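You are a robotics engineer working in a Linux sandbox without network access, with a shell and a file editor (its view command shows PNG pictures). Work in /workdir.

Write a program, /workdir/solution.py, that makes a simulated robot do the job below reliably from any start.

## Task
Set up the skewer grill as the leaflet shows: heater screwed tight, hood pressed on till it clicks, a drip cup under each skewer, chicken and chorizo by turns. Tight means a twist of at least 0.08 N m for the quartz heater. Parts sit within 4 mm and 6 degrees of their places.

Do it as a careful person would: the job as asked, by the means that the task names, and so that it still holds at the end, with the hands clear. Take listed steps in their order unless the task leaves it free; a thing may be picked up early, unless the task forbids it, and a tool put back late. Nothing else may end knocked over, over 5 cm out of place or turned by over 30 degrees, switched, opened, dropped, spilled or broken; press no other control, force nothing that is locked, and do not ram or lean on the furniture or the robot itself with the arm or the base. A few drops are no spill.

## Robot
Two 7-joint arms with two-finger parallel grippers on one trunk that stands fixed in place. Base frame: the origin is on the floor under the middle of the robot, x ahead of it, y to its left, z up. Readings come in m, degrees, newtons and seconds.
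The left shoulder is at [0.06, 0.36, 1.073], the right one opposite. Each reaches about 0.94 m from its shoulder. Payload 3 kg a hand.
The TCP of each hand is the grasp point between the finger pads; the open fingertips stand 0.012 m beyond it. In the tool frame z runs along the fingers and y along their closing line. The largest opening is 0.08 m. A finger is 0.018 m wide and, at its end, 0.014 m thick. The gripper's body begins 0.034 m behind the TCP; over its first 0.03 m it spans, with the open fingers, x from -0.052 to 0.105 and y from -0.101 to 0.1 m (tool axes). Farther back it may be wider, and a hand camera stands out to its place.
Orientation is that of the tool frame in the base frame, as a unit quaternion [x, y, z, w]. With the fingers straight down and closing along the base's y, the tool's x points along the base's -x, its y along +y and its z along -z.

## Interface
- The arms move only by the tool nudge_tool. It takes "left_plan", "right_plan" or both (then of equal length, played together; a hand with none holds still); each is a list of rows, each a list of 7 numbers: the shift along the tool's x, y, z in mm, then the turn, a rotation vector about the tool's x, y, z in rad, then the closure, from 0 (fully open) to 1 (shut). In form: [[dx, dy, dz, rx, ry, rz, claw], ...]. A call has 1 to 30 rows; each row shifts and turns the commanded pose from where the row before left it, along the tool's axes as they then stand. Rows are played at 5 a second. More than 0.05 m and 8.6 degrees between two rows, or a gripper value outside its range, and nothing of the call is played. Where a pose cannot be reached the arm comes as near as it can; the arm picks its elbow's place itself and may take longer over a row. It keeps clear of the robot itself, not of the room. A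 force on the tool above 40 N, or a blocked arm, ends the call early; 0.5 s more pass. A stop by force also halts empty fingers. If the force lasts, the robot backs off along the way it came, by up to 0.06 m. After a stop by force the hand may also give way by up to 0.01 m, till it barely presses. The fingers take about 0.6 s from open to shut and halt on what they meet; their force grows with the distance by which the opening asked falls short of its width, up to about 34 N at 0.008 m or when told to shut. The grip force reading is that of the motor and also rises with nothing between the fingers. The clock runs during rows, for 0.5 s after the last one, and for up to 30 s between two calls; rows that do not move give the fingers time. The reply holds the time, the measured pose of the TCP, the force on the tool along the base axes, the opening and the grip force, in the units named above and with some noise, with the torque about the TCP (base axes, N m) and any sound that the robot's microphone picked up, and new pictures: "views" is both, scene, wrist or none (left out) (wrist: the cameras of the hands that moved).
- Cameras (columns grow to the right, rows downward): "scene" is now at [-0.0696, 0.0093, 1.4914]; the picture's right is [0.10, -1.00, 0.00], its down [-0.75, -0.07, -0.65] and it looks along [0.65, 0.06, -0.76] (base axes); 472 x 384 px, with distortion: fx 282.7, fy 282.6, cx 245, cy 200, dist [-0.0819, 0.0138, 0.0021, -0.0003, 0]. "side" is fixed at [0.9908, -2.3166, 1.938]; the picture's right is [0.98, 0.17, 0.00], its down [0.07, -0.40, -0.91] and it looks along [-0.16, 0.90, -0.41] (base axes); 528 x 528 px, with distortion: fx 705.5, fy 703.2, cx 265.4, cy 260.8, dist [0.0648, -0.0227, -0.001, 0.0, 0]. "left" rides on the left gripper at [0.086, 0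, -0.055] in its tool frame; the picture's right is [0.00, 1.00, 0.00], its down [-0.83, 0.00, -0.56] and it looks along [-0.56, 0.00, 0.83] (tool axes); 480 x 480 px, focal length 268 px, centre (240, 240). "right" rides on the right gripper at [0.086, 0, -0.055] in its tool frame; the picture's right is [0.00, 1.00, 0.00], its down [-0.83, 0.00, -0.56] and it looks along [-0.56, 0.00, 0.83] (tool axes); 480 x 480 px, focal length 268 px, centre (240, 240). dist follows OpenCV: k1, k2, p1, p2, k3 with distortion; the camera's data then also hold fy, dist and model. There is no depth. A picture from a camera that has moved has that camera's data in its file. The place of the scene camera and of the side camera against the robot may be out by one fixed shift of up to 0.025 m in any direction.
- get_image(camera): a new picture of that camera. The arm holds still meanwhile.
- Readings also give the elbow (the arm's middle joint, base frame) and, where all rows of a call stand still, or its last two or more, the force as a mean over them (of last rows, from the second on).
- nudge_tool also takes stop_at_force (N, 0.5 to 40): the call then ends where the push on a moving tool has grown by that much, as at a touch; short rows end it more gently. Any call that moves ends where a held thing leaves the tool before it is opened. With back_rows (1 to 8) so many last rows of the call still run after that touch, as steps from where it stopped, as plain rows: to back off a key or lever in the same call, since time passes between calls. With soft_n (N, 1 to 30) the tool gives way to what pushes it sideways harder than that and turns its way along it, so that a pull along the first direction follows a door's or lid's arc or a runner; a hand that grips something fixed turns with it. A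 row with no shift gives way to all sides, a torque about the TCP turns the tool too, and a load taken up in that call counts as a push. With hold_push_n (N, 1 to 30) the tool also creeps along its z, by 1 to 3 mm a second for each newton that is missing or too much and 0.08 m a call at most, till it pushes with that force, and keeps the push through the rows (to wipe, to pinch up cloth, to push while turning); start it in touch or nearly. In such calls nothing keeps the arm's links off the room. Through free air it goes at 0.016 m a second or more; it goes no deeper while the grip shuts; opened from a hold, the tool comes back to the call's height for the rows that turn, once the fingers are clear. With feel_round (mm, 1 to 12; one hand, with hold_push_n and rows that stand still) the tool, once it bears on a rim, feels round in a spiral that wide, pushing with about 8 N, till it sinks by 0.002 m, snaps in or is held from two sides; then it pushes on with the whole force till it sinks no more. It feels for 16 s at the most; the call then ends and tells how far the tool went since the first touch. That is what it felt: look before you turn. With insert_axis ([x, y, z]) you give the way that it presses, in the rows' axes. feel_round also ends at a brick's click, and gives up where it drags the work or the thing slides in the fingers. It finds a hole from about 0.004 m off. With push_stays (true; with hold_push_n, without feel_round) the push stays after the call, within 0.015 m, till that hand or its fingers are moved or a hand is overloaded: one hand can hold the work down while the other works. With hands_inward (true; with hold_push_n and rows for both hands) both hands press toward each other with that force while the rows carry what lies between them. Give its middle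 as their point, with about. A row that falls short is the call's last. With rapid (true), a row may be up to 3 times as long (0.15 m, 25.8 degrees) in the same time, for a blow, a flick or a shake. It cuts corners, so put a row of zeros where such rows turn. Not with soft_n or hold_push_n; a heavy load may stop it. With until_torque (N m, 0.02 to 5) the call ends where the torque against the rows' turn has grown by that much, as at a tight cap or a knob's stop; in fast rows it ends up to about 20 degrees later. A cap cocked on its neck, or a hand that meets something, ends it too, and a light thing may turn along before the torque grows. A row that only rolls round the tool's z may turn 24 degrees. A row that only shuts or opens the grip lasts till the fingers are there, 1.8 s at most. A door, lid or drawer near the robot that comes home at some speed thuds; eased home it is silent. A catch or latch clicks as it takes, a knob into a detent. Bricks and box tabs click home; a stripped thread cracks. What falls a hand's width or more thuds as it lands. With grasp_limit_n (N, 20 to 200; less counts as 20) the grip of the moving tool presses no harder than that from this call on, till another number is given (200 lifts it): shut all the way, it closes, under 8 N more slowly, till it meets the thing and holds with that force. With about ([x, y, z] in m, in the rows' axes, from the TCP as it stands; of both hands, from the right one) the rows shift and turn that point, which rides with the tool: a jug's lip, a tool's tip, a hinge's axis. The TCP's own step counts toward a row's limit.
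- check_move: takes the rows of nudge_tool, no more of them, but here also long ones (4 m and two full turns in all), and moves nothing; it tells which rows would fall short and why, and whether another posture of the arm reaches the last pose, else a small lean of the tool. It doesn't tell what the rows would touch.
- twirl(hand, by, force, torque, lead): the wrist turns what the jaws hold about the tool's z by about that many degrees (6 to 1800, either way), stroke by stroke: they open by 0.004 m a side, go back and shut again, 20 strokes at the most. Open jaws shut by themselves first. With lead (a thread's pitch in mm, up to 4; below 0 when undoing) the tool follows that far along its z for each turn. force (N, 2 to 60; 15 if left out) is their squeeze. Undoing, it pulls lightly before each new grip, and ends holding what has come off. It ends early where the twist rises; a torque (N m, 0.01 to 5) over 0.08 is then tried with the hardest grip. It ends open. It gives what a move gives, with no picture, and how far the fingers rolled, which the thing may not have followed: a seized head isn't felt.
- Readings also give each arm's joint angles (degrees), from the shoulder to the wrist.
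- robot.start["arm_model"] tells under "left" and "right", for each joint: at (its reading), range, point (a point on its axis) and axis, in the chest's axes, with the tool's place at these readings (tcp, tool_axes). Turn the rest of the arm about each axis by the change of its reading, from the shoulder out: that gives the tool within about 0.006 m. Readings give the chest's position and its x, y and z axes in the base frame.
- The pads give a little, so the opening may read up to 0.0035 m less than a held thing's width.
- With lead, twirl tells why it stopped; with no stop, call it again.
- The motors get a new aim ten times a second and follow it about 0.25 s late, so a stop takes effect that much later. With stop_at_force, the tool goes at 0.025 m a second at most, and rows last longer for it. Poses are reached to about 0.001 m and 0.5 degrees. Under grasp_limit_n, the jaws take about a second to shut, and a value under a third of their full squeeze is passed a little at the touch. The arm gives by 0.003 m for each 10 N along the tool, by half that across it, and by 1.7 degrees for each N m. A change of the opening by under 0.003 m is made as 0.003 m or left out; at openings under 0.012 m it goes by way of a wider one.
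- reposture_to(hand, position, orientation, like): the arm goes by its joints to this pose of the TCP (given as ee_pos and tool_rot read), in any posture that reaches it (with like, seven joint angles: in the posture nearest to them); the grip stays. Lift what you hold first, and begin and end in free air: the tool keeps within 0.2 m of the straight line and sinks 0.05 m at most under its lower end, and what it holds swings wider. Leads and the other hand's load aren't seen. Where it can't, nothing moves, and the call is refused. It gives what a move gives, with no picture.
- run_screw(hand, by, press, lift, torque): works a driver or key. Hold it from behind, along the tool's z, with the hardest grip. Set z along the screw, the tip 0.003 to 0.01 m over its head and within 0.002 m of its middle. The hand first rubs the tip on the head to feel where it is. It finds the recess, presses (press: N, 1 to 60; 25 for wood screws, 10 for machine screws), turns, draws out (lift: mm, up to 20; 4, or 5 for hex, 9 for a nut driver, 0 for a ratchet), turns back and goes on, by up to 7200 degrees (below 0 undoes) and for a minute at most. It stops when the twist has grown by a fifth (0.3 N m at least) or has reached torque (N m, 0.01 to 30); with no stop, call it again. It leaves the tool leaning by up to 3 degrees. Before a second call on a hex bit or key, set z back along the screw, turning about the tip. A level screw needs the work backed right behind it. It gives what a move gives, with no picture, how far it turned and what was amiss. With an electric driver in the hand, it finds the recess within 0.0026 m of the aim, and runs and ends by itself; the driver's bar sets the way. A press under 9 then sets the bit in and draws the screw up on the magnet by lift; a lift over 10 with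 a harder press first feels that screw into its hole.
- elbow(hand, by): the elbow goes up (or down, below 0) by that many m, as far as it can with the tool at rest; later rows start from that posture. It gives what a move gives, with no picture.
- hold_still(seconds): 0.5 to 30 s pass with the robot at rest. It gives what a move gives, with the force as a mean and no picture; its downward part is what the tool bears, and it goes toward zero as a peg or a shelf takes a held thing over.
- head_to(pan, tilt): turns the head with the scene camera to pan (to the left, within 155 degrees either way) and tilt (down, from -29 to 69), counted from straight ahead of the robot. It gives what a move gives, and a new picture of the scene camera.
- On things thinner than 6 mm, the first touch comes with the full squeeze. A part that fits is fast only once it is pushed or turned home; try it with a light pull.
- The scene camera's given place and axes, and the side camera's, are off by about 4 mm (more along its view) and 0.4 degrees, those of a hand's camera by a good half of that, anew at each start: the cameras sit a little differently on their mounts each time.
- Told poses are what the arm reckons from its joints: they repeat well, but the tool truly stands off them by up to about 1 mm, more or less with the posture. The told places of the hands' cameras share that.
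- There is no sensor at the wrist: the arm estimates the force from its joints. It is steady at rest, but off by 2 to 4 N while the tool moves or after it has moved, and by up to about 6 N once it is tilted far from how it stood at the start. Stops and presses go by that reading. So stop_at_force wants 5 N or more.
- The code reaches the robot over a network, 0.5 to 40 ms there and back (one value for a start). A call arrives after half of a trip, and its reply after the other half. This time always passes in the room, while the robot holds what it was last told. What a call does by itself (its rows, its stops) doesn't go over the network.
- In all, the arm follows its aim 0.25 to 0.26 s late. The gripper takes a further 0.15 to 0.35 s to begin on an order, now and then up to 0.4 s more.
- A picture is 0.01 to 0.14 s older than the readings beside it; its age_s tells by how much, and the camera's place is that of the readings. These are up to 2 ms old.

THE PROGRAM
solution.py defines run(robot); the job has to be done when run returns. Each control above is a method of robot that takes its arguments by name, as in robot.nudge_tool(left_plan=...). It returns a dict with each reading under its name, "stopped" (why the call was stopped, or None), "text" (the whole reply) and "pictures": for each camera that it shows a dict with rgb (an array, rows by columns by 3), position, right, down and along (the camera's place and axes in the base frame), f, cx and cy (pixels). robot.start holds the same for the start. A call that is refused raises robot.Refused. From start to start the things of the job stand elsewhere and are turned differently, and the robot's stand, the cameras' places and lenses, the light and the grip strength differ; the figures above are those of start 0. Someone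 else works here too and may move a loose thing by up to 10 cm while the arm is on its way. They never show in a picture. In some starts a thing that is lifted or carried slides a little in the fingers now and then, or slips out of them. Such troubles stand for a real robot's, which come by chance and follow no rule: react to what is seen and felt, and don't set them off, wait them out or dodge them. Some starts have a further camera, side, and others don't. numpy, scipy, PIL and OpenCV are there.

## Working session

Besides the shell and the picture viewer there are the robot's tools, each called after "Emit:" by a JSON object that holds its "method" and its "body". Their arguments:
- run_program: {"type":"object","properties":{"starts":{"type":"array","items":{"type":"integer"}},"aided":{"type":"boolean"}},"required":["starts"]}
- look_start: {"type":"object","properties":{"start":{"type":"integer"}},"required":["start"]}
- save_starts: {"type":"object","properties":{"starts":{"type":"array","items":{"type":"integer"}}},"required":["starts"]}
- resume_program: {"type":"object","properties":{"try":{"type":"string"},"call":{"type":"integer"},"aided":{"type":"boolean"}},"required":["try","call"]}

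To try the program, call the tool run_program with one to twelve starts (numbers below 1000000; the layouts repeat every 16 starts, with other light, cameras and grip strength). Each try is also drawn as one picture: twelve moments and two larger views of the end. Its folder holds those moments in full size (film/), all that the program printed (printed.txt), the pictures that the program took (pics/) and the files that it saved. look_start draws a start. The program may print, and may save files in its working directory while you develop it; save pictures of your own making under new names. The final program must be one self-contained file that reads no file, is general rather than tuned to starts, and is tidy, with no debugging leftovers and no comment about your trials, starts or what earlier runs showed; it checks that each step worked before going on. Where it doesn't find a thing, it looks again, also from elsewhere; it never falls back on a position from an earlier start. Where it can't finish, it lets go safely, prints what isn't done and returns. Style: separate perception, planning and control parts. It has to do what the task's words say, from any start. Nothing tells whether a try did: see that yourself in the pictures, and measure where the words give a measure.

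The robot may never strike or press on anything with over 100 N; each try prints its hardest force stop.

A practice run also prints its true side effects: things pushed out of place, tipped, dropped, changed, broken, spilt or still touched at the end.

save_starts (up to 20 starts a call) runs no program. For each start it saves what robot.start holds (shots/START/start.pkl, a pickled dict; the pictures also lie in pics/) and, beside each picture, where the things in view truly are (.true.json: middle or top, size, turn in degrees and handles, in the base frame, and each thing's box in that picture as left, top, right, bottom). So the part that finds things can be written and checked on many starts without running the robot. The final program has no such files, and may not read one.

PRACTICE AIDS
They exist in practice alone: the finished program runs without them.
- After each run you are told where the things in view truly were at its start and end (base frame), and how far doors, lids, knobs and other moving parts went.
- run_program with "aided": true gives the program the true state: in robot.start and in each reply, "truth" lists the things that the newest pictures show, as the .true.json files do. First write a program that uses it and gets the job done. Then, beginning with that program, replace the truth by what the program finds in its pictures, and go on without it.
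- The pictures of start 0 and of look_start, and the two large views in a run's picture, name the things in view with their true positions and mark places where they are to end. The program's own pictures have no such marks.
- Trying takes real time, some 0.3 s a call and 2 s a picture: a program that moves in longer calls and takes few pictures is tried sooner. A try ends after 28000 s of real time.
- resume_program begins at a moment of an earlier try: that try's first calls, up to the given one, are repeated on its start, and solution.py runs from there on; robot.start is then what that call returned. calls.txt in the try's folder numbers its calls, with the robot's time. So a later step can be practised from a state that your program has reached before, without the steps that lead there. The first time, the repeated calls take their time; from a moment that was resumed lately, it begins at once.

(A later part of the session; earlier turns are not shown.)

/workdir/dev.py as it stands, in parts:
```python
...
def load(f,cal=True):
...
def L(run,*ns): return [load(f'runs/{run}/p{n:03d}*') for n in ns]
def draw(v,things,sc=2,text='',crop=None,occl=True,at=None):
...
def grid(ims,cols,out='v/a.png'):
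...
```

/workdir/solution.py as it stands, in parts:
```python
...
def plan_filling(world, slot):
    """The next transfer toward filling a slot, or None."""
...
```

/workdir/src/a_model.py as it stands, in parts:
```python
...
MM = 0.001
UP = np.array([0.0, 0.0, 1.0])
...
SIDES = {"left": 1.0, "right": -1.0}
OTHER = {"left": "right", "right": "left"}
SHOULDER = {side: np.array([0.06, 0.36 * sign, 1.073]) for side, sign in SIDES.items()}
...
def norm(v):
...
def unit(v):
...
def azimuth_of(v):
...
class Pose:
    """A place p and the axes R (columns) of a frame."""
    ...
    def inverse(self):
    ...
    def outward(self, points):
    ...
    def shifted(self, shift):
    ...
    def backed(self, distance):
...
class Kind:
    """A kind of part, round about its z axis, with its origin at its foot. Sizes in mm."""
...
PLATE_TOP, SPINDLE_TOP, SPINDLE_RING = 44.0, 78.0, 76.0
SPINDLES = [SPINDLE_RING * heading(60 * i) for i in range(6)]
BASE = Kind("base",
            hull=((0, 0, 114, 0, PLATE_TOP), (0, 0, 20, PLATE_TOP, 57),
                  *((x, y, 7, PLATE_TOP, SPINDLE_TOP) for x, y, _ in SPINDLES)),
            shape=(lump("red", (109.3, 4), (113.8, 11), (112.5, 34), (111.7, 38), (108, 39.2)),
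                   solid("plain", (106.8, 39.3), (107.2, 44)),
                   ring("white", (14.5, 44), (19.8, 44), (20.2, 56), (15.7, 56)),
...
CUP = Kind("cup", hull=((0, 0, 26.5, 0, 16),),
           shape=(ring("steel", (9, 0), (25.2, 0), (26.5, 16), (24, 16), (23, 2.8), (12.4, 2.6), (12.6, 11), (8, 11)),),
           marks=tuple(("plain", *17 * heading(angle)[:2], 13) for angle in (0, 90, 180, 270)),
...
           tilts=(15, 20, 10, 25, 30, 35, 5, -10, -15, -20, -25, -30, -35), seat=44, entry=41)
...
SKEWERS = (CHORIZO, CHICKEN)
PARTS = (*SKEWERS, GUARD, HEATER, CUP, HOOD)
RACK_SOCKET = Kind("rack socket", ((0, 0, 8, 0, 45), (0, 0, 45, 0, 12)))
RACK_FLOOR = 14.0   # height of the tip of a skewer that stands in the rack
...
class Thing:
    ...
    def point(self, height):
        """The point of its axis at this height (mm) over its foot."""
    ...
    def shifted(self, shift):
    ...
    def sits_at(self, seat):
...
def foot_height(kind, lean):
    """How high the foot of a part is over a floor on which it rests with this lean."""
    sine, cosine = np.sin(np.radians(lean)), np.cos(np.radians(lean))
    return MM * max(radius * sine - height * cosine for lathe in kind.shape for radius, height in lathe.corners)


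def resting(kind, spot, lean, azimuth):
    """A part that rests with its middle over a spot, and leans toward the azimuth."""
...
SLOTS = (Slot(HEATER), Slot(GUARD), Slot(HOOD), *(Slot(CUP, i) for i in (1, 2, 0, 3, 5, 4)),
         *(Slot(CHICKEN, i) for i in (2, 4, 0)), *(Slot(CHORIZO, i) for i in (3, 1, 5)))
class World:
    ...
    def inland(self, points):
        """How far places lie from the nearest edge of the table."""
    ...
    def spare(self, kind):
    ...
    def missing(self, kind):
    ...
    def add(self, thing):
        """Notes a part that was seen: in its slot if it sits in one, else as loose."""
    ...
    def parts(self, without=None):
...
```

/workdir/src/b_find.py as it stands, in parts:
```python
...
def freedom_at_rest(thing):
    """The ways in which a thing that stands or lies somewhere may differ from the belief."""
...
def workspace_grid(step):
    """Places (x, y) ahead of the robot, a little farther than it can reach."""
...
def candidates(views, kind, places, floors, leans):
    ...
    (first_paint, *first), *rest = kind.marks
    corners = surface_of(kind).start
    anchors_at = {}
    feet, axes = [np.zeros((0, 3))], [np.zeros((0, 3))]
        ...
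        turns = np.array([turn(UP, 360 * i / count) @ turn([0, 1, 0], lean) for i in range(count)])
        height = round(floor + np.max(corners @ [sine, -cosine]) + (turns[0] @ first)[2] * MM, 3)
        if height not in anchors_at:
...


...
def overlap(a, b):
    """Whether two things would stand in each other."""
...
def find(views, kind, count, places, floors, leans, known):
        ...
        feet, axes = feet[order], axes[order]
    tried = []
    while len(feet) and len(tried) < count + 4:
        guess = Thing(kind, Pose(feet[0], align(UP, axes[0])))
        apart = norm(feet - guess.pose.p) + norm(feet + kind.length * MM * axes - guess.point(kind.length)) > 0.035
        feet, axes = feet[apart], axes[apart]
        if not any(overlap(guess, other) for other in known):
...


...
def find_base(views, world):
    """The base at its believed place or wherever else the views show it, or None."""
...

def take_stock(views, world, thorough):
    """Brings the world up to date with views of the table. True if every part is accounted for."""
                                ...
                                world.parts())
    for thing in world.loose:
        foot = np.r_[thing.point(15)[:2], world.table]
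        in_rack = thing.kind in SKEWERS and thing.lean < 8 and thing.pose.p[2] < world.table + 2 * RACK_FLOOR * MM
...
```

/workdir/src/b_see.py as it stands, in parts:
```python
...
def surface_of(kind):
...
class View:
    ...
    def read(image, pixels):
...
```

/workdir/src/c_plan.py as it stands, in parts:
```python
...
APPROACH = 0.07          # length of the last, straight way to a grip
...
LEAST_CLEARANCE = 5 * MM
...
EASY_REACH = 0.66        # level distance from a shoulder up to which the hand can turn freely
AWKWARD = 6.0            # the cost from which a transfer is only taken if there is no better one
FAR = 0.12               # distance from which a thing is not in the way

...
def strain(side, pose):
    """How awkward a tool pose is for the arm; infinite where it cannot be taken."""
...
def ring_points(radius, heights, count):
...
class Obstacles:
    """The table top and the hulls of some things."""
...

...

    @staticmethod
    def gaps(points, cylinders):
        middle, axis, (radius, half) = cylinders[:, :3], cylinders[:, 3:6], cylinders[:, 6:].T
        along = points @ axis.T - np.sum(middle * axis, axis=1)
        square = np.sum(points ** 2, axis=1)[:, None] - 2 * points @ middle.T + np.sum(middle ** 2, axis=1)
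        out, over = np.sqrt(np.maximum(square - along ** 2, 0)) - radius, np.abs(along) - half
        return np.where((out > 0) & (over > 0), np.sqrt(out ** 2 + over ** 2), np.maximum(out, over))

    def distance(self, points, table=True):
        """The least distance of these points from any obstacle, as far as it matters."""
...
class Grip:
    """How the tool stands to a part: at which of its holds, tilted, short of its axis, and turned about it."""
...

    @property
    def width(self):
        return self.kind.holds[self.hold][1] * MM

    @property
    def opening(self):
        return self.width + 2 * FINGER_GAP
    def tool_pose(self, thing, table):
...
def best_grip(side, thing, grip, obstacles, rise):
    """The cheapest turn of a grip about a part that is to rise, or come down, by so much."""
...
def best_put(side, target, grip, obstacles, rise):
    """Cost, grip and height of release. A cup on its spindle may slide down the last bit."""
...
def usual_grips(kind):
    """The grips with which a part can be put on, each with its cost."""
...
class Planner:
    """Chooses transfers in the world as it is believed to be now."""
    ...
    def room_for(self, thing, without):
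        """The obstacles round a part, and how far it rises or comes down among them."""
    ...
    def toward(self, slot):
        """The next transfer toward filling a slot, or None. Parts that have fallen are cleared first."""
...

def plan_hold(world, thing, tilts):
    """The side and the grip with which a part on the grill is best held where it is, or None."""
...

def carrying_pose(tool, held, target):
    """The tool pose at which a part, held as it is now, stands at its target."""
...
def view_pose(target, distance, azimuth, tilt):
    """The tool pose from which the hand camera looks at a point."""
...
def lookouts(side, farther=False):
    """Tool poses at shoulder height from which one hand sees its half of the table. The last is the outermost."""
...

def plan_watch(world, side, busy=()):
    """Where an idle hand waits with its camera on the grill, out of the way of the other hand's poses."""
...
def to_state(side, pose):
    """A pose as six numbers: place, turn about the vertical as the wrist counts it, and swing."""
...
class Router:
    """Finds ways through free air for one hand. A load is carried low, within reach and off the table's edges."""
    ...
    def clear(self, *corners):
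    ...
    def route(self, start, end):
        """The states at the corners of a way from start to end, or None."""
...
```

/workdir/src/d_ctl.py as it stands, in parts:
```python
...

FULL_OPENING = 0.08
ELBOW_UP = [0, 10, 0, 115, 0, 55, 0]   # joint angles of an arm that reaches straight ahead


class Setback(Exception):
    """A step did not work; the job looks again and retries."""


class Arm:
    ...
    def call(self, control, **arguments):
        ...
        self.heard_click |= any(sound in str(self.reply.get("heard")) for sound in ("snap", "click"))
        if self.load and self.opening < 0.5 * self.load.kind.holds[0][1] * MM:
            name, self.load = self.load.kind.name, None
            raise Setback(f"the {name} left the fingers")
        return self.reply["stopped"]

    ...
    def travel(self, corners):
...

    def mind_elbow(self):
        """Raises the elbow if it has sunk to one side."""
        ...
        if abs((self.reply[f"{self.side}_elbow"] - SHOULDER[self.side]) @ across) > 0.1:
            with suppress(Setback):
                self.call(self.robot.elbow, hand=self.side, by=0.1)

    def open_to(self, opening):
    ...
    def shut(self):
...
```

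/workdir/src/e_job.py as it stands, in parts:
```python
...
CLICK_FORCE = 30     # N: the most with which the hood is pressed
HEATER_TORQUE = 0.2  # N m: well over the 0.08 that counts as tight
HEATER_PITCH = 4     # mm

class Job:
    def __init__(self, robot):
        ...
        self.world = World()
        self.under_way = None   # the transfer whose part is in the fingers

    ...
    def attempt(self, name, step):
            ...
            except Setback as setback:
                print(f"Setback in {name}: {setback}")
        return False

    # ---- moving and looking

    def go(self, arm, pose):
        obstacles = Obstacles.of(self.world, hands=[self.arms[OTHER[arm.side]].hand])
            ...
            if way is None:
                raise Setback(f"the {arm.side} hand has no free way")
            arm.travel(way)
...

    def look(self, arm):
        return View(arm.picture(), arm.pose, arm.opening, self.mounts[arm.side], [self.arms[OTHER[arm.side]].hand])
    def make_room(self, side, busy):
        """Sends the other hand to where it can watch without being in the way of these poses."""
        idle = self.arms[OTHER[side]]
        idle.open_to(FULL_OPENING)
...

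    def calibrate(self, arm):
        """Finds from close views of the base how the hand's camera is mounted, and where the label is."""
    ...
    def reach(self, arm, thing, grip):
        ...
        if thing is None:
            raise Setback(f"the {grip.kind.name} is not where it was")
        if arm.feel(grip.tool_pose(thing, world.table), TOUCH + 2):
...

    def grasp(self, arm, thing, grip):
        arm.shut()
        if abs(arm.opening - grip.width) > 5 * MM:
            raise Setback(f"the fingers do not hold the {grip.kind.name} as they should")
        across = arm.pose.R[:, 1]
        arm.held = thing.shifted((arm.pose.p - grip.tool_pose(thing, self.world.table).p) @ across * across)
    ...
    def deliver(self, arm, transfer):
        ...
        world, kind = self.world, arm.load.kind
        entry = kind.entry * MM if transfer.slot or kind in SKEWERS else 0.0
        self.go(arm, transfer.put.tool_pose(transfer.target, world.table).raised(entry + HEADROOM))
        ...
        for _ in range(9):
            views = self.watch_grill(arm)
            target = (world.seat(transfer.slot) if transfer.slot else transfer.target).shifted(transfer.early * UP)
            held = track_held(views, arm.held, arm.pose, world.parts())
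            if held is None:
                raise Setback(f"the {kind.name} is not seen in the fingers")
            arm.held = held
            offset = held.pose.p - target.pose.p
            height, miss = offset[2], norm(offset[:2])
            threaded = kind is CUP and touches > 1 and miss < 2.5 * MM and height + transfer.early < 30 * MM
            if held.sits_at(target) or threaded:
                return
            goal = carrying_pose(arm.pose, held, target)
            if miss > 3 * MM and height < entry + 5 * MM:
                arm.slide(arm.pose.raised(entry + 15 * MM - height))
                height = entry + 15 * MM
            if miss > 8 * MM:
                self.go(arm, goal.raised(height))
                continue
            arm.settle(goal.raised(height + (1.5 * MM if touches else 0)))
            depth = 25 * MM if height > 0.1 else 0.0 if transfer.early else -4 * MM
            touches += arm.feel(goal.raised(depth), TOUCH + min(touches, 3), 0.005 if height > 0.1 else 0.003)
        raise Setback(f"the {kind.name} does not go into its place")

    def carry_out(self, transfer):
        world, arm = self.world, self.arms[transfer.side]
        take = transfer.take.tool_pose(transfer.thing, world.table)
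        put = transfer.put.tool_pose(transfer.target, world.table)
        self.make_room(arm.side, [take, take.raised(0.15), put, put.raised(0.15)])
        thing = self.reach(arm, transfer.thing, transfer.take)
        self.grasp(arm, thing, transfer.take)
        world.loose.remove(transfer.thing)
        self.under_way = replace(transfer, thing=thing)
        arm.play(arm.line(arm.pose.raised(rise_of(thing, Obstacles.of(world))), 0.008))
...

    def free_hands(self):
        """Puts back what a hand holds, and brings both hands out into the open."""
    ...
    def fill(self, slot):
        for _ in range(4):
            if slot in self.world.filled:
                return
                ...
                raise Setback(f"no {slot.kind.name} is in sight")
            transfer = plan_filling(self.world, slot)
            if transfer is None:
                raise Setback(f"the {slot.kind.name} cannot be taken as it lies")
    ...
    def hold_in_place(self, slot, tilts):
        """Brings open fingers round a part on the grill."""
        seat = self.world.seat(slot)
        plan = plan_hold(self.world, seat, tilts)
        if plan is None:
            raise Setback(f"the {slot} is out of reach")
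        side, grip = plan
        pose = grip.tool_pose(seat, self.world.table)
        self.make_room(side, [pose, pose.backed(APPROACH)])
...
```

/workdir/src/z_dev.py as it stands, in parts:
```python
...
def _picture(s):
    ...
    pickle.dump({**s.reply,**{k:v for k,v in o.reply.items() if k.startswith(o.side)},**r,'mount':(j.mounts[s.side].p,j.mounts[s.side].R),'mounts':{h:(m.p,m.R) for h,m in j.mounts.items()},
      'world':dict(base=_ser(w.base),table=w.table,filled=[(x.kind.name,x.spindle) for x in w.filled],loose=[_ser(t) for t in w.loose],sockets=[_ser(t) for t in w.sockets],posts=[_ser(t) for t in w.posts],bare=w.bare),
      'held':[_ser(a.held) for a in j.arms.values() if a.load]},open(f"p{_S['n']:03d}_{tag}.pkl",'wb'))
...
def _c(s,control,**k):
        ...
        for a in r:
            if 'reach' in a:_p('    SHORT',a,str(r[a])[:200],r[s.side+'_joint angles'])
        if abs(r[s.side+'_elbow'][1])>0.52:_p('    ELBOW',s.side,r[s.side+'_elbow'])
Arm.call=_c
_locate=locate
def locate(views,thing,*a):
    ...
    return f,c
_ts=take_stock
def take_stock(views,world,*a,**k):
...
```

```bash
cd /workdir && python - <<'E'
s=open('src/a_model.py').read()
s=s.replace("tilts=(15, 20, 10, 25, 30, 35, 5, -10, -15, -20, -25, -30, -35)","tilts=(15, 20, 10, 25, 30, 5, 0, -10, -20, -30)")
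s=s.replace('''RACK_SOCKET =''','''SPINDLE = Kind("spindle", ((0, 0, 7, 0, SPINDLE_TOP - PLATE_TOP),), holds=((24, 14.5),), tilts=(15, 25, 35))
RACK_SOCKET =''',1)
open('src/a_model.py','w').write(s)

s=open('src/c_plan.py').read()
a=s.index('def plan_hold');b=s.index('def carrying_pose')
s=s[:a].rstrip('\n')+'''

    def hold(self, thing, tilts):
        """The side and the grip with which a thing on the grill is best held where it is, or None."""
        world = self.world
        obstacles = Obstacles(world.table, [other for other in world.parts() + world.posts if not other.sits_at(thing)])
        options = [(*best_grip(side, thing, Grip(thing.kind, tilt=tilt), obstacles, 0.0), side)
                   for side, tilt in product(SIDES, tilts)]
        _, grip, side = min(options, key=itemgetter(0))
        return grip and (side, grip)

    def can_serve(self, slot, most):
        """Whether a hand gets to a slot at less than this cost."""
        seat = self.world.seat(slot)
        return any(cost + best_put(side, seat, grip, *self.room_for(seat, None))[0] < most
                   for (cost, grip), side in product(usual_grips(slot.kind), SIDES) if cost < most)

    def pull(self):
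        """A spindle by which the base can be drawn a little nearer, and the shift, or None."""
        base = self.world.base
        others = Obstacles(0.0, [*self.world.loose, *self.world.sockets, *self.world.posts])
        rim = base.pose.outward(ring_points(BASE.hull[0][2], (5, 30), 72))
        for spindle in sorted(SPINDLES, key=lambda spindle: norm(base.pose.outward(spindle * MM)[:2]))[:2]:
            shift = PULL * unit(base.pose.R @ spindle)
            if self.world.inland(rim + shift).min() > 0 and others.distance(rim + shift) > LEAST_CLEARANCE:
                return Thing(SPINDLE, Pose(base.pose.outward((spindle + PLATE_TOP * UP) * MM))), shift
        return None


'''+s[b:]
s=s.replace("AWKWARD = 6.0 ","AWKWARD = 8.0 ").replace('''FAR = 0.12 ''','''PULL = 0.04              # how far the base is drawn nearer when a hand cannot get behind it
FAR = 0.12 ''')
s=s.replace('''def plan_watch(''','''def views_round(side, place):
    """Tool poses at shoulder height from which one hand looks at a place from three sides."""
    ahead = azimuth_of(place - SHOULDER[side])
    poses = [view_pose(place, 0.33, ahead + SIDES[side] * azimuth, -10) for azimuth in (45, -10, -75)]
    return [pose for pose in poses if strain(side, pose) < AWKWARD]


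def plan_watch(''')
open('src/c_plan.py','w').write(s)

s=open('src/b_find.py').read()
s=s.replace('''    corners = surface_of(kind).start
''','').replace('''        sine, cosine = np.sin(np.radians(lean)), np.cos(np.radians(lean))
        count = 1 + int(sine * max(kind.length, 60) / 2)
''','''        count = 1 + int(np.sin(np.radians(lean)) * max(kind.length, 40) / 2)
''').replace("round(floor + np.max(corners @ [sine, -cosine]) + (turns[0] @ first)[2] * MM, 3)","round(floor + (foot_height(kind, lean) + (turns[0] @ first)[2]) * MM, 3)")
s=s.replace('''        apart = norm(feet - guess.pose.p) + norm(feet + kind.length * MM * axes - guess.point(kind.length)) > 0.035
''','''        apart = norm(feet - guess.pose.p) + norm(feet + lever * MM * axes - guess.point(lever)) > 0.035
''').replace('''    tried = []
''','''    tried, lever = [], max(kind.length, 60)
''')
a=s.index('def take_stock');b=s.index("    for thing in world.loose:\n        foot")
s=s[:a]+'''def searches(world, kind):
    """Places, floors and leans to try: a part standing, fallen on the table, or fallen on something."""
    places, coarse = (workspace_grid(step).reshape(-1, 2) for step in (0.004, 0.006))
    yield places, [world.table + (RACK_FLOOR * MM if kind in SKEWERS else 0)], [0, 180] if kind is CUP else [0]
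    yield places, [world.table], kind.rests
    if world.lost_at is not None:
        near = coarse[norm(coarse - world.lost_at[:2]) < 0.15 + kind.length * MM]
        yield near, world.table + np.array([0, 12, PLATE_TOP, PLATE_TOP + 14]) * MM, range(0, 181, 12)


def take_stock(views, world, depth):
    """Brings the world up to date, with so many kinds of search. True if every part is accounted for."""
    believed, world.loose = world.loose, []
    while believed:
        seen = track(views, believed.pop(), world.parts() + believed)
        if seen and not any(overlap(seen, other) for other in world.loose):
            world.add(seen)
    for slot in SLOTS if world.lost_at is not None else ():
        if slot not in world.filled and world.missing(slot.kind) > 0:
            seen = track(views, world.seat(slot), world.parts())
            if seen:
                world.add(seen)
    for level, kind in product(range(depth), PARTS):
        for search in list(searches(world, kind))[level:level + 1] if world.missing(kind) > 0 else ():
            for seen in find(views, kind, world.missing(kind), *search, world.parts()):
                world.add(seen)
'''+s[b:]
open('src/b_find.py','w').write(s)

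s=open('src/d_ctl.py').read()
s=s.replace('''        if self.load and self.opening < 0.5 * self.load.kind.holds[0][1] * MM:
            name, self.load = self.load.kind.name, None
            raise Setback(f"the {name} left the fingers")
''','''        if self.load and ("left the tool" in str(self.reply["stopped"]) or self.opening < EMPTY_GRIP):
            lost, self.load = self.held, None
            raise Setback(f"the {lost.kind.name} left the fingers", lost)
''').replace('''    """A step did not work; the job looks again and retries."""
''','''    """A step did not work; the job looks again, near the lost part if there is one, and retries."""

    def __init__(self, reason, lost=None):
        super().__init__(reason)
        self.lost = lost
''').replace("FULL_OPENING = 0.08\n","FULL_OPENING = 0.08\nEMPTY_GRIP = 0.008                     # an opening that is less than any part's width\n")
s=s.replace('''    def mind_elbow(self):''','''    @property
    def twisted(self):
        """Whether the shoulder joints have wound against each other."""
        return abs(self.reply[f"{self.side}_joint angles"][2]) > 70

    def mind_elbow(self):''')
open('src/d_ctl.py','w').write(s)

s=open('src/e_job.py').read()
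s=s.replace('''                print(f"Setback in {name}: {setback}")
''','''                print(f"Setback in {name}: {setback}")
                if setback.lost:
                    self.world.lost_at = setback.lost.middle
''')
a=s.index('    def go(self');b=s.index('    def look(')
s=s[:a]+'''    def way(self, arm, start, end, load):
        way = Router(self.world, arm.side, arm.opening, self.arms[OTHER[arm.side]].hand, load).route(start, end)
        if way is None:
            raise Setback(f"the {arm.side} hand has no free way")
        return way

    def go(self, arm, pose):
        if norm(to_state(arm.side, arm.pose) - to_state(arm.side, pose)) > 5 * MM:
            arm.travel(self.way(arm, arm.pose, pose, arm.load))
            arm.mind_elbow()
            arm.settle(pose, 3 * MM)

    def retire(self, arm, pose):
        """Sends an empty hand to a pose in the open, and unwinds its arm there."""
        self.go(arm, pose)
        arm.open_to(FULL_OPENING)
        if arm.twisted:
            arm.unfold(pose)

'''+s[b:]
a=s.index('        idle = self.arms[OTHER[side]]');b=s.index('    def calibrate')
s=s[:a]+'''        self.retire(self.arms[OTHER[side]], plan_watch(self.world, OTHER[side], busy))

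    def look_from(self, poses_for):
        """Views from both hands, at those of their poses that they can get to."""
        views = []
        for arm in sorted(self.arms.values(), key=lambda arm: SIDES[arm.side] * arm.pose.p[1]):
            self.retire(self.arms[OTHER[arm.side]], lookouts(OTHER[arm.side])[-1])
            for pose in poses_for(arm.side):
                with suppress(NoWay):
                    self.go(arm, pose)
                    arm.open_to(FULL_OPENING)
                    views.append(self.look(arm))
        return views

    def survey(self):
        """Looks over the table, and from more places as long as something is missing."""
        world, views, base = self.world, [], None
        rounds = [(lookouts, 2), (partial(lookouts, farther=True), 3)]
        if world.lost_at is not None:
            rounds.insert(1, (partial(views_round, place=np.r_[world.lost_at[:2], world.table + 0.05]), 3))
        for poses_for, depth in rounds:
            views += self.look_from(poses_for)
            base = find_base(views, world)
            if base:
                world.base, world.table = base, world.table or base.pose.p[2]
                if take_stock(views, world, depth):
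                    return
        if base is None:
            raise Setback("the base is not in sight")

'''+s[b:]
s=s.replace('''            raise Setback(f"the {arm.side} hand has no free way")''','''            raise NoWay(f"the {arm.side} hand has no free way")''').replace('''class Job:''','''class NoWay(Setback):
    """A hand cannot get to a pose; it has not moved."""


class Job:''').replace('''            with suppress(Setback):
                self.go(arm, pose)
                views''','''            with suppress(NoWay):
                self.go(arm, pose)
                views''')
s=s.replace('''            raise Setback(f"the {grip.kind.name} is not where it was")''','''            raise Setback(f"the {grip.kind.name} is not where it was")''')
a=s.index("        views = self.watch_grill(arm)\n        seen = track(");b=s.index('    def free_hands')
s=s[:a]+'''        views = self.watch_grill(arm)
        seen = track(views, world.seat(transfer.slot) if transfer.slot else transfer.target, world.parts())
        if seen:
            world.add(seen)
        else:
            world.lost_at = transfer.target.middle
            self.survey()

    def pull_base(self):
        """Draws the base a little nearer by one of its spindles. False if there is no room for that."""
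        world, planner = self.world, Planner(self.world)
        pull = planner.pull()
        hold = pull and planner.hold(pull[0], SPINDLE.tilts)
        if not hold:
            return False
        (spindle, shift), (side, grip) = pull, hold
        arm, on_base = self.arms[side], world.base.pose.inverse() @ grip.tool_pose(spindle, world.table)
        self.make_room(side, [world.base.pose @ on_base, (world.base.pose @ on_base).backed(APPROACH).shifted(shift)])
        arm.open_to(grip.opening)
        self.go(arm, (world.base.pose @ on_base).backed(APPROACH))
        self.watch_grill(arm)
        if norm(arm.pose.p - (world.base.pose @ on_base).backed(APPROACH).p) > 0.01:
            raise Setback("the base has moved")
        arm.settle(world.base.pose @ on_base, MM)
        self.shut_on(arm, grip)
        arm.feel(arm.pose.shifted(shift), PULL_FORCE, 0.003)
        self.release(arm)
        self.pulled = True
        self.survey()
        return True

'''+s[b:]
s=s.replace('''    def grasp(self, arm, thing, grip):
        arm.shut()
        if abs(arm.opening - grip.width) > 5 * MM:
            raise Setback(f"the fingers do not hold the {grip.kind.name} as they should")
''','''    @staticmethod
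    def shut_on(arm, grip):
        arm.shut()
        if abs(arm.opening - grip.width) > 5 * MM:
            raise Setback(f"the fingers do not hold the {grip.kind.name} as they should")

    def grasp(self, arm, thing, grip):
        self.shut_on(arm, grip)
''')
s=s.replace('''        self.under_way = None ''','''        self.pulled = False     # whether the base has been drawn nearer
        self.under_way = None ''').replace("HEATER_TORQUE =","PULL_FORCE = 30      # N: the most with which the base is drawn\nHEATER_TORQUE =")
s=s.replace('''        for _ in range(4):
            if slot in self.world.filled:''','''        for _ in range(8):
            if slot in self.world.filled:''').replace('''            transfer = plan_filling(self.world, slot)
''','''            if not Planner(self.world).can_serve(slot, np.inf if self.pulled else AWKWARD) and self.pull_base():
                continue
            transfer = Planner(self.world).toward(slot)
''').replace('''        seat = self.world.seat(slot)
        plan = plan_hold(self.world, seat, tilts)
        if plan is None:
            raise Setback(f"the {slot} is out of reach")
        side, grip = plan
''','''        while not (plan := Planner(self.world).hold(self.world.seat(slot), tilts)):
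            if not self.pull_base():
                raise Setback(f"the {slot} is out of reach")
        seat, (side, grip) = self.world.seat(slot), plan
''')
s=s.replace("entry = kind.entry * MM if transfer.slot or kind in SKEWERS else 0.0","entry = kind.entry * MM if transfer.slot or kind in SKEWERS and transfer.target.lean < 8 else 0.0")
open('src/e_job.py','w').write(s)

s=open('src/z_dev.py').read()
s=s.replace("bare=w.bare)","bare=w.bare,edges=w.edges,lost_at=w.lost_at)")
a=s.index('_locate=locate');b=s.index('_ts=take_stock')
s=s[:a]+'''_locate=locate;_C=[]
def locate(views,thing,*a):
    f,c=_locate(views,thing,*a);_C.append(float(c));return f,c
def _wrap(fn):
    def g(views,thing,*a):
        _C.clear();f=fn(views,thing,*a);who=sys._getframe(1).f_code.co_name;c=max(_C)
        if not f: _p(f'     {who} {thing.kind.name} v{len(views)} UNSEEN',' '.join(f'{x:.2f}' for x in _C),_err(thing))
        elif c<0.75 or norm(f.middle-thing.middle)>2.5*MM or who in('deliver','carry_out'):
            _p(f'     {who} {f.kind.name} v{len(views)}',' '.join(f'{x:.2f}' for x in _C),f'moved {(f.middle-thing.middle)/MM} lean {f.lean:.1f}'+_err(f))
        return f
    return g
track=_wrap(track);track_held=_wrap(track_held)
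_find=find
def find(views,kind,count,places,floors,leans,known):
    _C.clear();t0=time.process_time();r=_find(views,kind,count,places,floors,leans,known)
    _p(f'     find {kind.name} {len(r)}/{count} leans {len(leans)} {time.process_time()-t0:.0f}s',' '.join(f'{x:.2f}' for x in sorted(_C)[::-1][:count+2]));return r
'''+s[b:]
s=s.replace("if 'reach' in a:","if 'reach' in a and 'by' not in k:")
open('src/z_dev.py','w').write(s)
E
cat > t.py <<'E'
from dev import *
V=L('012_start7',101,102,103,104,105,106);w=L('012_start7',107)[0].w
for t in w.spare(CUP):
    print(t.middle,[locate(V,resting(CUP,t.pose.p,l,0),freedom_at_rest(t),w.parts(t))[1] for l in (0,180)])
V=L('012_start0',1,2,3,4,5,6);w=L('012_start0',27)[0].w
for t in w.loose:print(t.kind.name,t.middle,locate(V,t,freedom_at_rest(t),w.parts(t))[1],locate(V,t,freedom_at_rest(t),[])[1])
grid([draw(v,[],0.8) for v in V],3)
E
python t.py
```

```text
[0.78 0.36 0.75] [np.float64(0.8534641482301278), np.float64(0.8591210412130542)]
[0.8  0.14 0.74] [np.float64(0.8459551254544156), np.float64(0.8366639370815281)]
[0.81 0.22 0.74] [np.float64(0.8084439820976239), np.float64(0.8212245308508833)]
[0.69 0.16 0.75] [np.float64(0.6634166955247116), np.float64(1.0204105293899002)]
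chorizo [ 0.82 -0.25  0.84] 0.9070865908080155 0.8309200912682484
chorizo [ 0.83 -0.32  0.84] 1.0585589502223338 0.7991372920176892
chicken [ 0.76 -0.25  0.84] 0.8893052764190463 0.8893052764190463
chicken [ 0.75 -0.32  0.84] 0.8653132384234077 0.8498873777046421
chicken [ 0.75 -0.39  0.84] 0.9276447835799772 0.8800860723049256
guard [0.95 0.16 0.81] 0.9983899959655008 0.954681474705482
heater [0.92 0.1  0.8 ] 0.8413182788938485 0.8413182788938485
cup [0.68 0.31 0.75] 0.9020149116910936 0.9020149116910936
cup [0.59 0.23 0.75] 0.8745027667531725 0.8745027667531725
cup [0.65 0.14 0.75] 0.8715571181996812 0.8715571181996812
cup [0.7  0.23 0.75] 0.8489908696446881 0.8489908696446881
cup [0.8  0.14 0.75] 0.8048595547072059 0.8048595547072059
cup [0.82 0.23 0.75] 0.7561845988151799 0.7561845988151799
hood [0.88 0.36 0.76] 1.105884634315372 1.105884634315372
chorizo [ 0.82 -0.39  0.84] 0.990767704829901 0.4879318281007339
```

View /workdir/v/a.png

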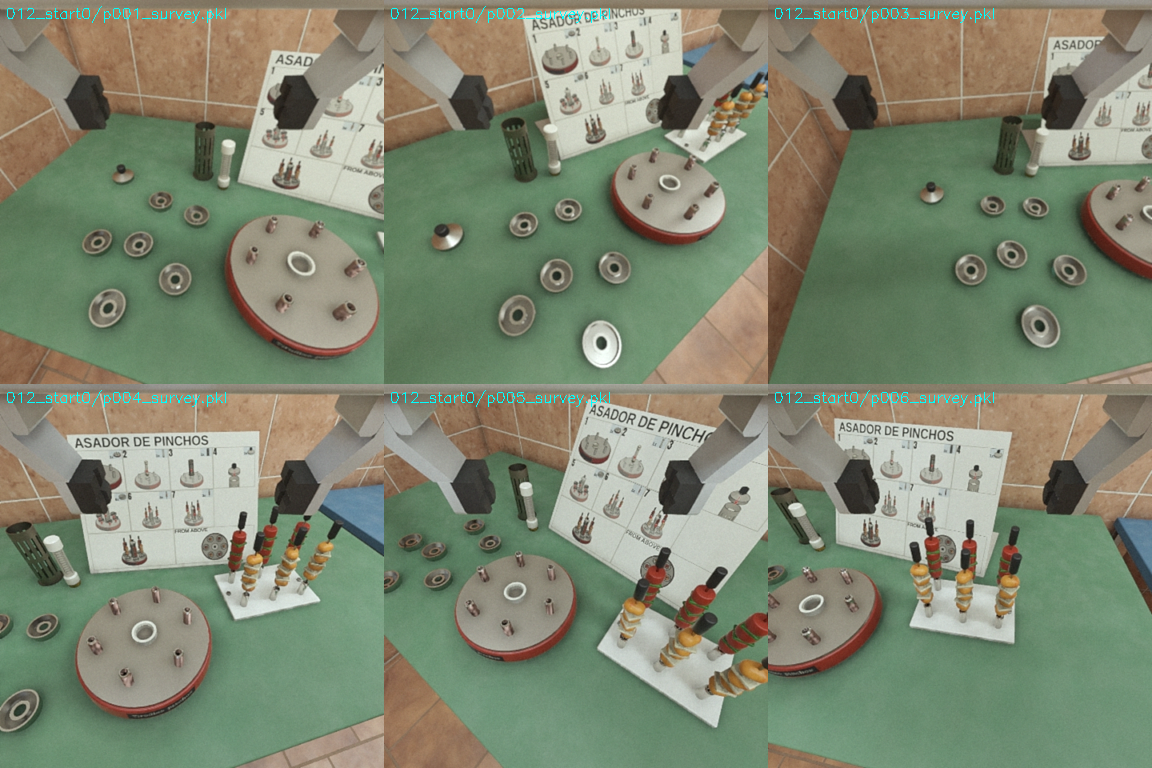

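```bash
cd /workdir && ls && wc -l src/*.py && cat build.py && cat src/a_model.py
```

```text
build.py
cal.py
cam0.py
crop.py
dev.py
dims.py
kin0.py
lib0.py
mont.py
mounts.pkl
old
pics
runs
shots
solution.py
src
start0
t.py
t2.py
t3.py
t4.py
tplan.py
tr.py
v
   306 src/a_model.py
   255 src/b_find.py
   304 src/b_see.py
   530 src/c_plan.py
   145 src/d_ctl.py
   337 src/e_job.py
   111 src/stub.py
    70 src/z_dev.py
  2058 total
import sys
parts=['a_model','b_see','b_find','c_plan','d_ctl','e_job']+sys.argv[1:]
open('/workdir/solution.py','w').write(''.join(open(f'/workdir/src/{p}.py').read() for p in parts))
"""Sets up the skewer grill: heater, guard, hood, six drip cups, chicken, chorizo.

Parts of this file: geometry and part models, perception, planning, control, and the job.
Lengths are in metres and angles in degrees unless a name or a comment says otherwise.
"""
from contextlib import suppress
from dataclasses import dataclass, field, replace
from functools import cached_property, lru_cache, partial
from itertools import product
from operator import attrgetter, itemgetter

import cv2
import numpy as np
from scipy import ndimage
from scipy.spatial import ConvexHull
from scipy.spatial.transform import Rotation

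# ======================================================================================
# Geometry and part models
# ======================================================================================

MM = 0.001
UP = np.array([0.0, 0.0, 1.0])
FINGERS_DOWN = np.diag([-1.0, 1.0, -1.0])
SIDES = {"left": 1.0, "right": -1.0}
OTHER = {"left": "right", "right": "left"}
SHOULDER = {side: np.array([0.06, 0.36 * sign, 1.073]) for side, sign in SIDES.items()}
CAMERA_PLACE = np.array([0.086, 0.0, -0.055])
CAMERA_ALONG = np.array([-0.5625, 0.0, 0.8268])


def norm(v):
    return np.linalg.norm(v, axis=-1)


def unit(v):
    return v / np.maximum(norm(v), 1e-12)[..., None]


def heading(azimuth):
    return np.array([np.cos(np.radians(azimuth)), np.sin(np.radians(azimuth)), 0.0])


def azimuth_of(v):
    return np.degrees(np.arctan2(v[1], v[0]))


def wrap(angle, middle=0.0, period=360.0):
    return (angle - middle + period / 2) % period - period / 2 + middle


def angle_between(a, b):
    return np.degrees(np.arctan2(norm(np.cross(a, b)), a @ b))


def turn(axis, angle):
    return Rotation.from_rotvec(np.radians(angle) * np.asarray(axis, float)).as_matrix()


def align(a, b):
    """The shortest rotation that takes the direction a to b."""
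    axis = np.cross(a, b)
    return turn(unit(axis) if norm(axis) > 1e-9 else [1, 0, 0], angle_between(a, b))


@lru_cache(maxsize=None)
def tool_axes(azimuth, tilt):
    """Fingers down, camera looking toward the azimuth, fingertips swung that way by the tilt."""
    return turn(UP, azimuth) @ turn([0, 1, 0], -tilt) @ FINGERS_DOWN


@dataclass(frozen=True, eq=False)
class Pose:
    """A place p and the axes R (columns) of a frame."""
    p: np.ndarray
    R: np.ndarray = field(default_factory=lambda: np.eye(3))

    @property
    def z(self):
        return self.R[:, 2]

    def __matmul__(self, other):
        return Pose(self.p + self.R @ other.p, self.R @ other.R)

    def inverse(self):
        return Pose(-self.p @ self.R, self.R.T)

    def outward(self, points):
        return points @ self.R.T + self.p

    def inward(self, points):
        return (points - self.p) @ self.R

    def shifted(self, shift):
        return Pose(self.p + shift, self.R)

    def raised(self, height):
        return self.shifted(height * UP)

    def backed(self, distance):
        return self.shifted(-distance * self.z)


@dataclass(frozen=True, eq=False)
class Lathe:
    """A solid of revolution of one colour. Its section has corners (radius, height), anticlockwise, in mm."""
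    paint: str              # none for a piece of no fixed form, which only hides what lies behind it
    corners: tuple
    at: tuple = (0, 0)
    rounded: bool = False   # its corners stand for a smooth curve and show no rims
    slack: float = 0.0      # by how much a real piece may differ from it


def ring(paint, *corners, at=(0, 0)):
    return Lathe(paint, corners, at)


def solid(paint, *corners):
    return Lathe(paint, ((0, corners[0][1]), *corners, (0, corners[-1][1])))


def lump(paint, *corners, slack=0.0):
    return replace(solid(paint, *corners), rounded=True, slack=slack)


@dataclass(frozen=True, eq=False)
class Kind:
    """A kind of part, round about its z axis, with its origin at its foot. Sizes in mm."""
    name: str
    hull: tuple              # cylinders (x, y, radius, bottom, top) that enclose it
    shape: tuple = ()        # the lathes that it is seen to be made of
    marks: tuple = ()        # points (paint, x, y, z) that show this paint from all sides
    clarity: float = 0.65    # the share of its edges that a picture usually shows
    count: int = 1           # how many of them the grill has
    rests: tuple = ()        # leans at which it comes to rest when it has fallen over
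    rights: tuple = ()       # leans from which it falls upright by itself
    holds: tuple = ()        # heights and widths at which it can be taken; it is put on by the first
    tilts: tuple = ()        # tilts of the tool against its axis, the favourite first
    seat: float = 0          # height of its foot over the foot of the base when it is put on
    entry: float = 0         # length of the straight way down to that seat
    sink: float = 0          # how much deeper it goes when it is fastened

    @property
    def length(self):
        return max(top for *_, top in self.hull)


def skewer(name, paint, slack, clarity, piece):
    food = [lump(paint, *((radius, middle + height) for radius, height in piece), slack=slack)
            for middle in (50.8, 73.6, 96.4, 119.2)]
    slices = [solid("", (15, middle - 2), (15, middle + 2)) for middle in (61.8, 84.6, 107.4)]
    return Kind(name, hull=((0, 0, 2, 0, 38), (0, 0, 17, 38, 130), (0, 0, 7, 130, 172)),
                shape=(solid("steel", (0.4, 0), (1.7, 8), (2, 138.4)), *food, *slices,
                       lump("black", (3.6, 138.4), (6.5, 142.4), (6.7, 170.1), (5.5, 171.5))),
                marks=((paint, 0, 0, 119), ("black", 0, 0, 156), (paint, 0, 0, 51)), clarity=clarity,
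                count=3, rests=(90, 86, 94), holds=((157, 14),),
                tilts=(15, 20, 10, 25, 5, 30, 35, 40, 45, 50, 55), seat=48, entry=38)


PLATE_TOP, SPINDLE_TOP, SPINDLE_RING = 44.0, 78.0, 76.0
SPINDLES = [SPINDLE_RING * heading(60 * i) for i in range(6)]

BASE = Kind("base",
            hull=((0, 0, 114, 0, PLATE_TOP), (0, 0, 20, PLATE_TOP, 57),
                  *((x, y, 7, PLATE_TOP, SPINDLE_TOP) for x, y, _ in SPINDLES)),
            shape=(lump("red", (109.3, 4), (113.8, 11), (112.5, 34), (111.7, 38), (108, 39.2)),
                   solid("plain", (106.8, 39.3), (107.2, 44)),
                   ring("white", (14.5, 44), (19.8, 44), (20.2, 56), (15.7, 56)),
                   *(ring("steel", (2.5, 44), (7.3, 44), (7.4, 76), (4.8, 78), (2.5, 72), at=(x, y))
                     for x, y, _ in SPINDLES)),
            marks=tuple(("plain", 1.2 * x, 1.2 * y, PLATE_TOP) for x, y, _ in SPINDLES))
HEATER = Kind("heater", hull=((0, 0, 14, 0, 128),),
              shape=(solid("yellow", (13.1, 0.9), (13.6, 11.8)), solid("white", (14, 11.8), (14.1, 29.4), (10.4, 33)),
                     solid("steel", (10.5, 33), (10.5, 103.8)), solid("white", (10.5, 103.8), (14, 106.8), (14, 126), (12.2, 128))),
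              marks=(("white", 0, 0, 20), ("white", 0, 0, 117), ("plain", 0, 0, 68)), rests=(90,),
              holds=((117, 28), (21, 28)), tilts=(30, 35, 40, 45, 20, 50, 55, 10), seat=54, entry=10, sink=10)
GUARD = Kind("guard", hull=((0, 0, 23.5, 0, 140), (0, 0, 28, 0, 3)),
             shape=(ring("dusky", (21.8, 0), (28, 0), (28, 1), (23.1, 1.5), (23.1, 140), (21.8, 140)),),
             marks=(("dusky", 0, 0, 70), ("dusky", 0, 0, 10), ("dusky", 0, 0, 130)), rests=(92,),
             holds=((128, 46.5), (70, 46.5), (20, 46.5)), tilts=(35, 40, 45, 50, 55, 25, 15), seat=44, entry=140)
HOOD = Kind("hood", hull=((0, 0, 27, 0, 14), (0, 0, 11, 14, 40)),
            shape=(solid("steel", (27, 0), (27.1, 11), (7.4, 19.8)),
                   lump("black", (7, 19.8), (10.6, 25.2), (10.6, 37.9), (9, 39.8))),
            marks=(("black", 0, 0, 31), ("plain", 0, 0, 14)), rests=(121, 180), rights=(20, 35, 50),
            holds=((35, 21), (6, 54)), tilts=(20, 15, 25, 10, 30, 35, 0), seat=178, entry=16, sink=2)
CUP = Kind("cup", hull=((0, 0, 26.5, 0, 16),),
           shape=(ring("steel", (9, 0), (25.2, 0), (26.5, 16), (24, 16), (23, 2.8), (12.4, 2.6), (12.6, 11), (8, 11)),),
           marks=tuple(("plain", *17 * heading(angle)[:2], 13) for angle in (0, 90, 180, 270)),
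           count=6, rests=(180, 86), rights=(20, 40, 92, 98, 104), holds=((17.5, 52), (8, 52)),
           tilts=(15, 20, 10, 25, 30, 5, 0, -10, -20, -30), seat=44, entry=41)
CHICKEN = skewer("chicken", "yellow", 1.2, 0.45,
                 ((5, -8), (10.3, -5.5), (12.7, -1.8), (12.7, 1.8), (10.3, 5.5), (5, 8)))
CHORIZO = skewer("chorizo", "red", 0.5, 0.55, ((12, -8.6), (13.1, -4), (13.1, 5), (12.2, 8.6)))
SKEWERS = (CHORIZO, CHICKEN)
PARTS = (*SKEWERS, GUARD, HEATER, CUP, HOOD)
SPINDLE = Kind("spindle", ((0, 0, 7, 0, SPINDLE_TOP - PLATE_TOP),), holds=((24, 14.5),), tilts=(15, 25, 35))
RACK_SOCKET = Kind("rack socket", ((0, 0, 8, 0, 45), (0, 0, 45, 0, 12)))
RACK_FLOOR = 14.0   # height of the tip of a skewer that stands in the rack
POST = Kind("edge of something that is no part of the grill", ((0, 0, 12, 0, 280),))


@lru_cache(maxsize=None)
def hand_kind(opening):
    """A gripper in its tool frame, for an opening in mm."""
    return Kind("hand", ((0, 0, 60, -260, -110), (94, 0, 20, -82, -48), (-40, 0, 20, -80, -44),
                         *((0, y, 24, -125, -34) for y in (-80, -40, 0, 40, 80)),
                         *((0, side * (opening / 2 + 9), 13, -34, 12) for side in (-1, 1))))


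@dataclass(eq=False)
class Thing:
    kind: Kind
    pose: Pose

    def point(self, height):
        """The point of its axis at this height (mm) over its foot."""
        return self.pose.p + height * MM * self.pose.z

    def shifted(self, shift):
        return Thing(self.kind, self.pose.shifted(shift))

    @property
    def middle(self):
        return self.point(self.kind.length / 2)

    @property
    def lean(self):
        return angle_between(self.pose.z, UP)

    def sits_at(self, seat):
        offset = (self.middle - seat.middle) / MM
        return (norm(offset[:2]) < 4 and -self.kind.sink - 3 < offset[2] < 3
                and angle_between(self.pose.z, seat.pose.z) < 6)


def foot_height(kind, lean):
    """How high the foot of a part is over a floor on which it rests with this lean."""
    sine, cosine = np.sin(np.radians(lean)), np.cos(np.radians(lean))
    return MM * max(radius * sine - height * cosine for lathe in kind.shape for radius, height in lathe.corners)


def resting(kind, spot, lean, azimuth):
    """A part that rests with its middle over a spot, and leans toward the azimuth."""
    axes = turn(UP, azimuth) @ turn([0, 1, 0], lean)
    foot = spot - kind.length / 2 * MM * axes[:, 2] * [1, 1, 0] + foot_height(kind, lean) * UP
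    return Thing(kind, Pose(foot, axes))


@dataclass(frozen=True)
class Slot:
    """A place on the grill: in its middle, or on one of the six spindles."""
    kind: Kind
    spindle: int = -1

    def __str__(self):
        return self.kind.name + (f" on spindle {self.spindle + 1}" if self.spindle >= 0 else "")


# The order of the leaflet. The spindles that lie away from the label are served first.
SLOTS = (Slot(HEATER), Slot(GUARD), Slot(HOOD), *(Slot(CUP, i) for i in (1, 2, 0, 3, 5, 4)),
         *(Slot(CHICKEN, i) for i in (2, 4, 0)), *(Slot(CHORIZO, i) for i in (3, 1, 5)))


class World:
    """What is believed about the table."""

    def __init__(self):
        self.base = None
        self.table = 0.0     # height of its top
        self.filled = []     # slots that hold their parts
        self.loose = []      # parts that are not on the grill yet
        self.sockets = []    # those of the skewer rack
        self.posts = []      # these stand for the leaflet, the walls and whatever else bounds the table
        self.bare = []       # spots where the bare table top was seen
        self.edges = None    # of the table top: rows (a, b, c) with a x + b y + c < 0 on it
        self.lost_at = None  # where a part was last lost

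    def inland(self, points):
        """How far places lie from the nearest edge of the table."""
        return -np.max(points[..., :2] @ self.edges[:, :2].T + self.edges[:, 2], axis=-1)

    def seat(self, slot):
        """The part of a slot as it stands once it is put on."""
        place = SPINDLES[slot.spindle] if slot.spindle >= 0 else np.zeros(3)
        return Thing(slot.kind, Pose(self.base.pose.outward((place + slot.kind.seat * UP) * MM)))

    def open_slots(self, kind):
        return [slot for slot in SLOTS if slot.kind is kind and slot not in self.filled]

    def spare(self, kind):
        return [thing for thing in self.loose if thing.kind is kind]

    def missing(self, kind):
        return len(self.open_slots(kind)) - len(self.spare(kind))

    def add(self, thing):
        """Notes a part that was seen: in its slot if it sits in one, else as loose."""
        slots = [slot for slot in self.open_slots(thing.kind) if thing.sits_at(self.seat(slot))]
        if slots:
            self.filled += slots
        else:
            self.loose.append(thing)

    def parts(self, without=None):
        everything = [self.base, *self.loose, *map(self.seat, self.filled)]
        return [thing for thing in everything if thing and thing is not without]
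```

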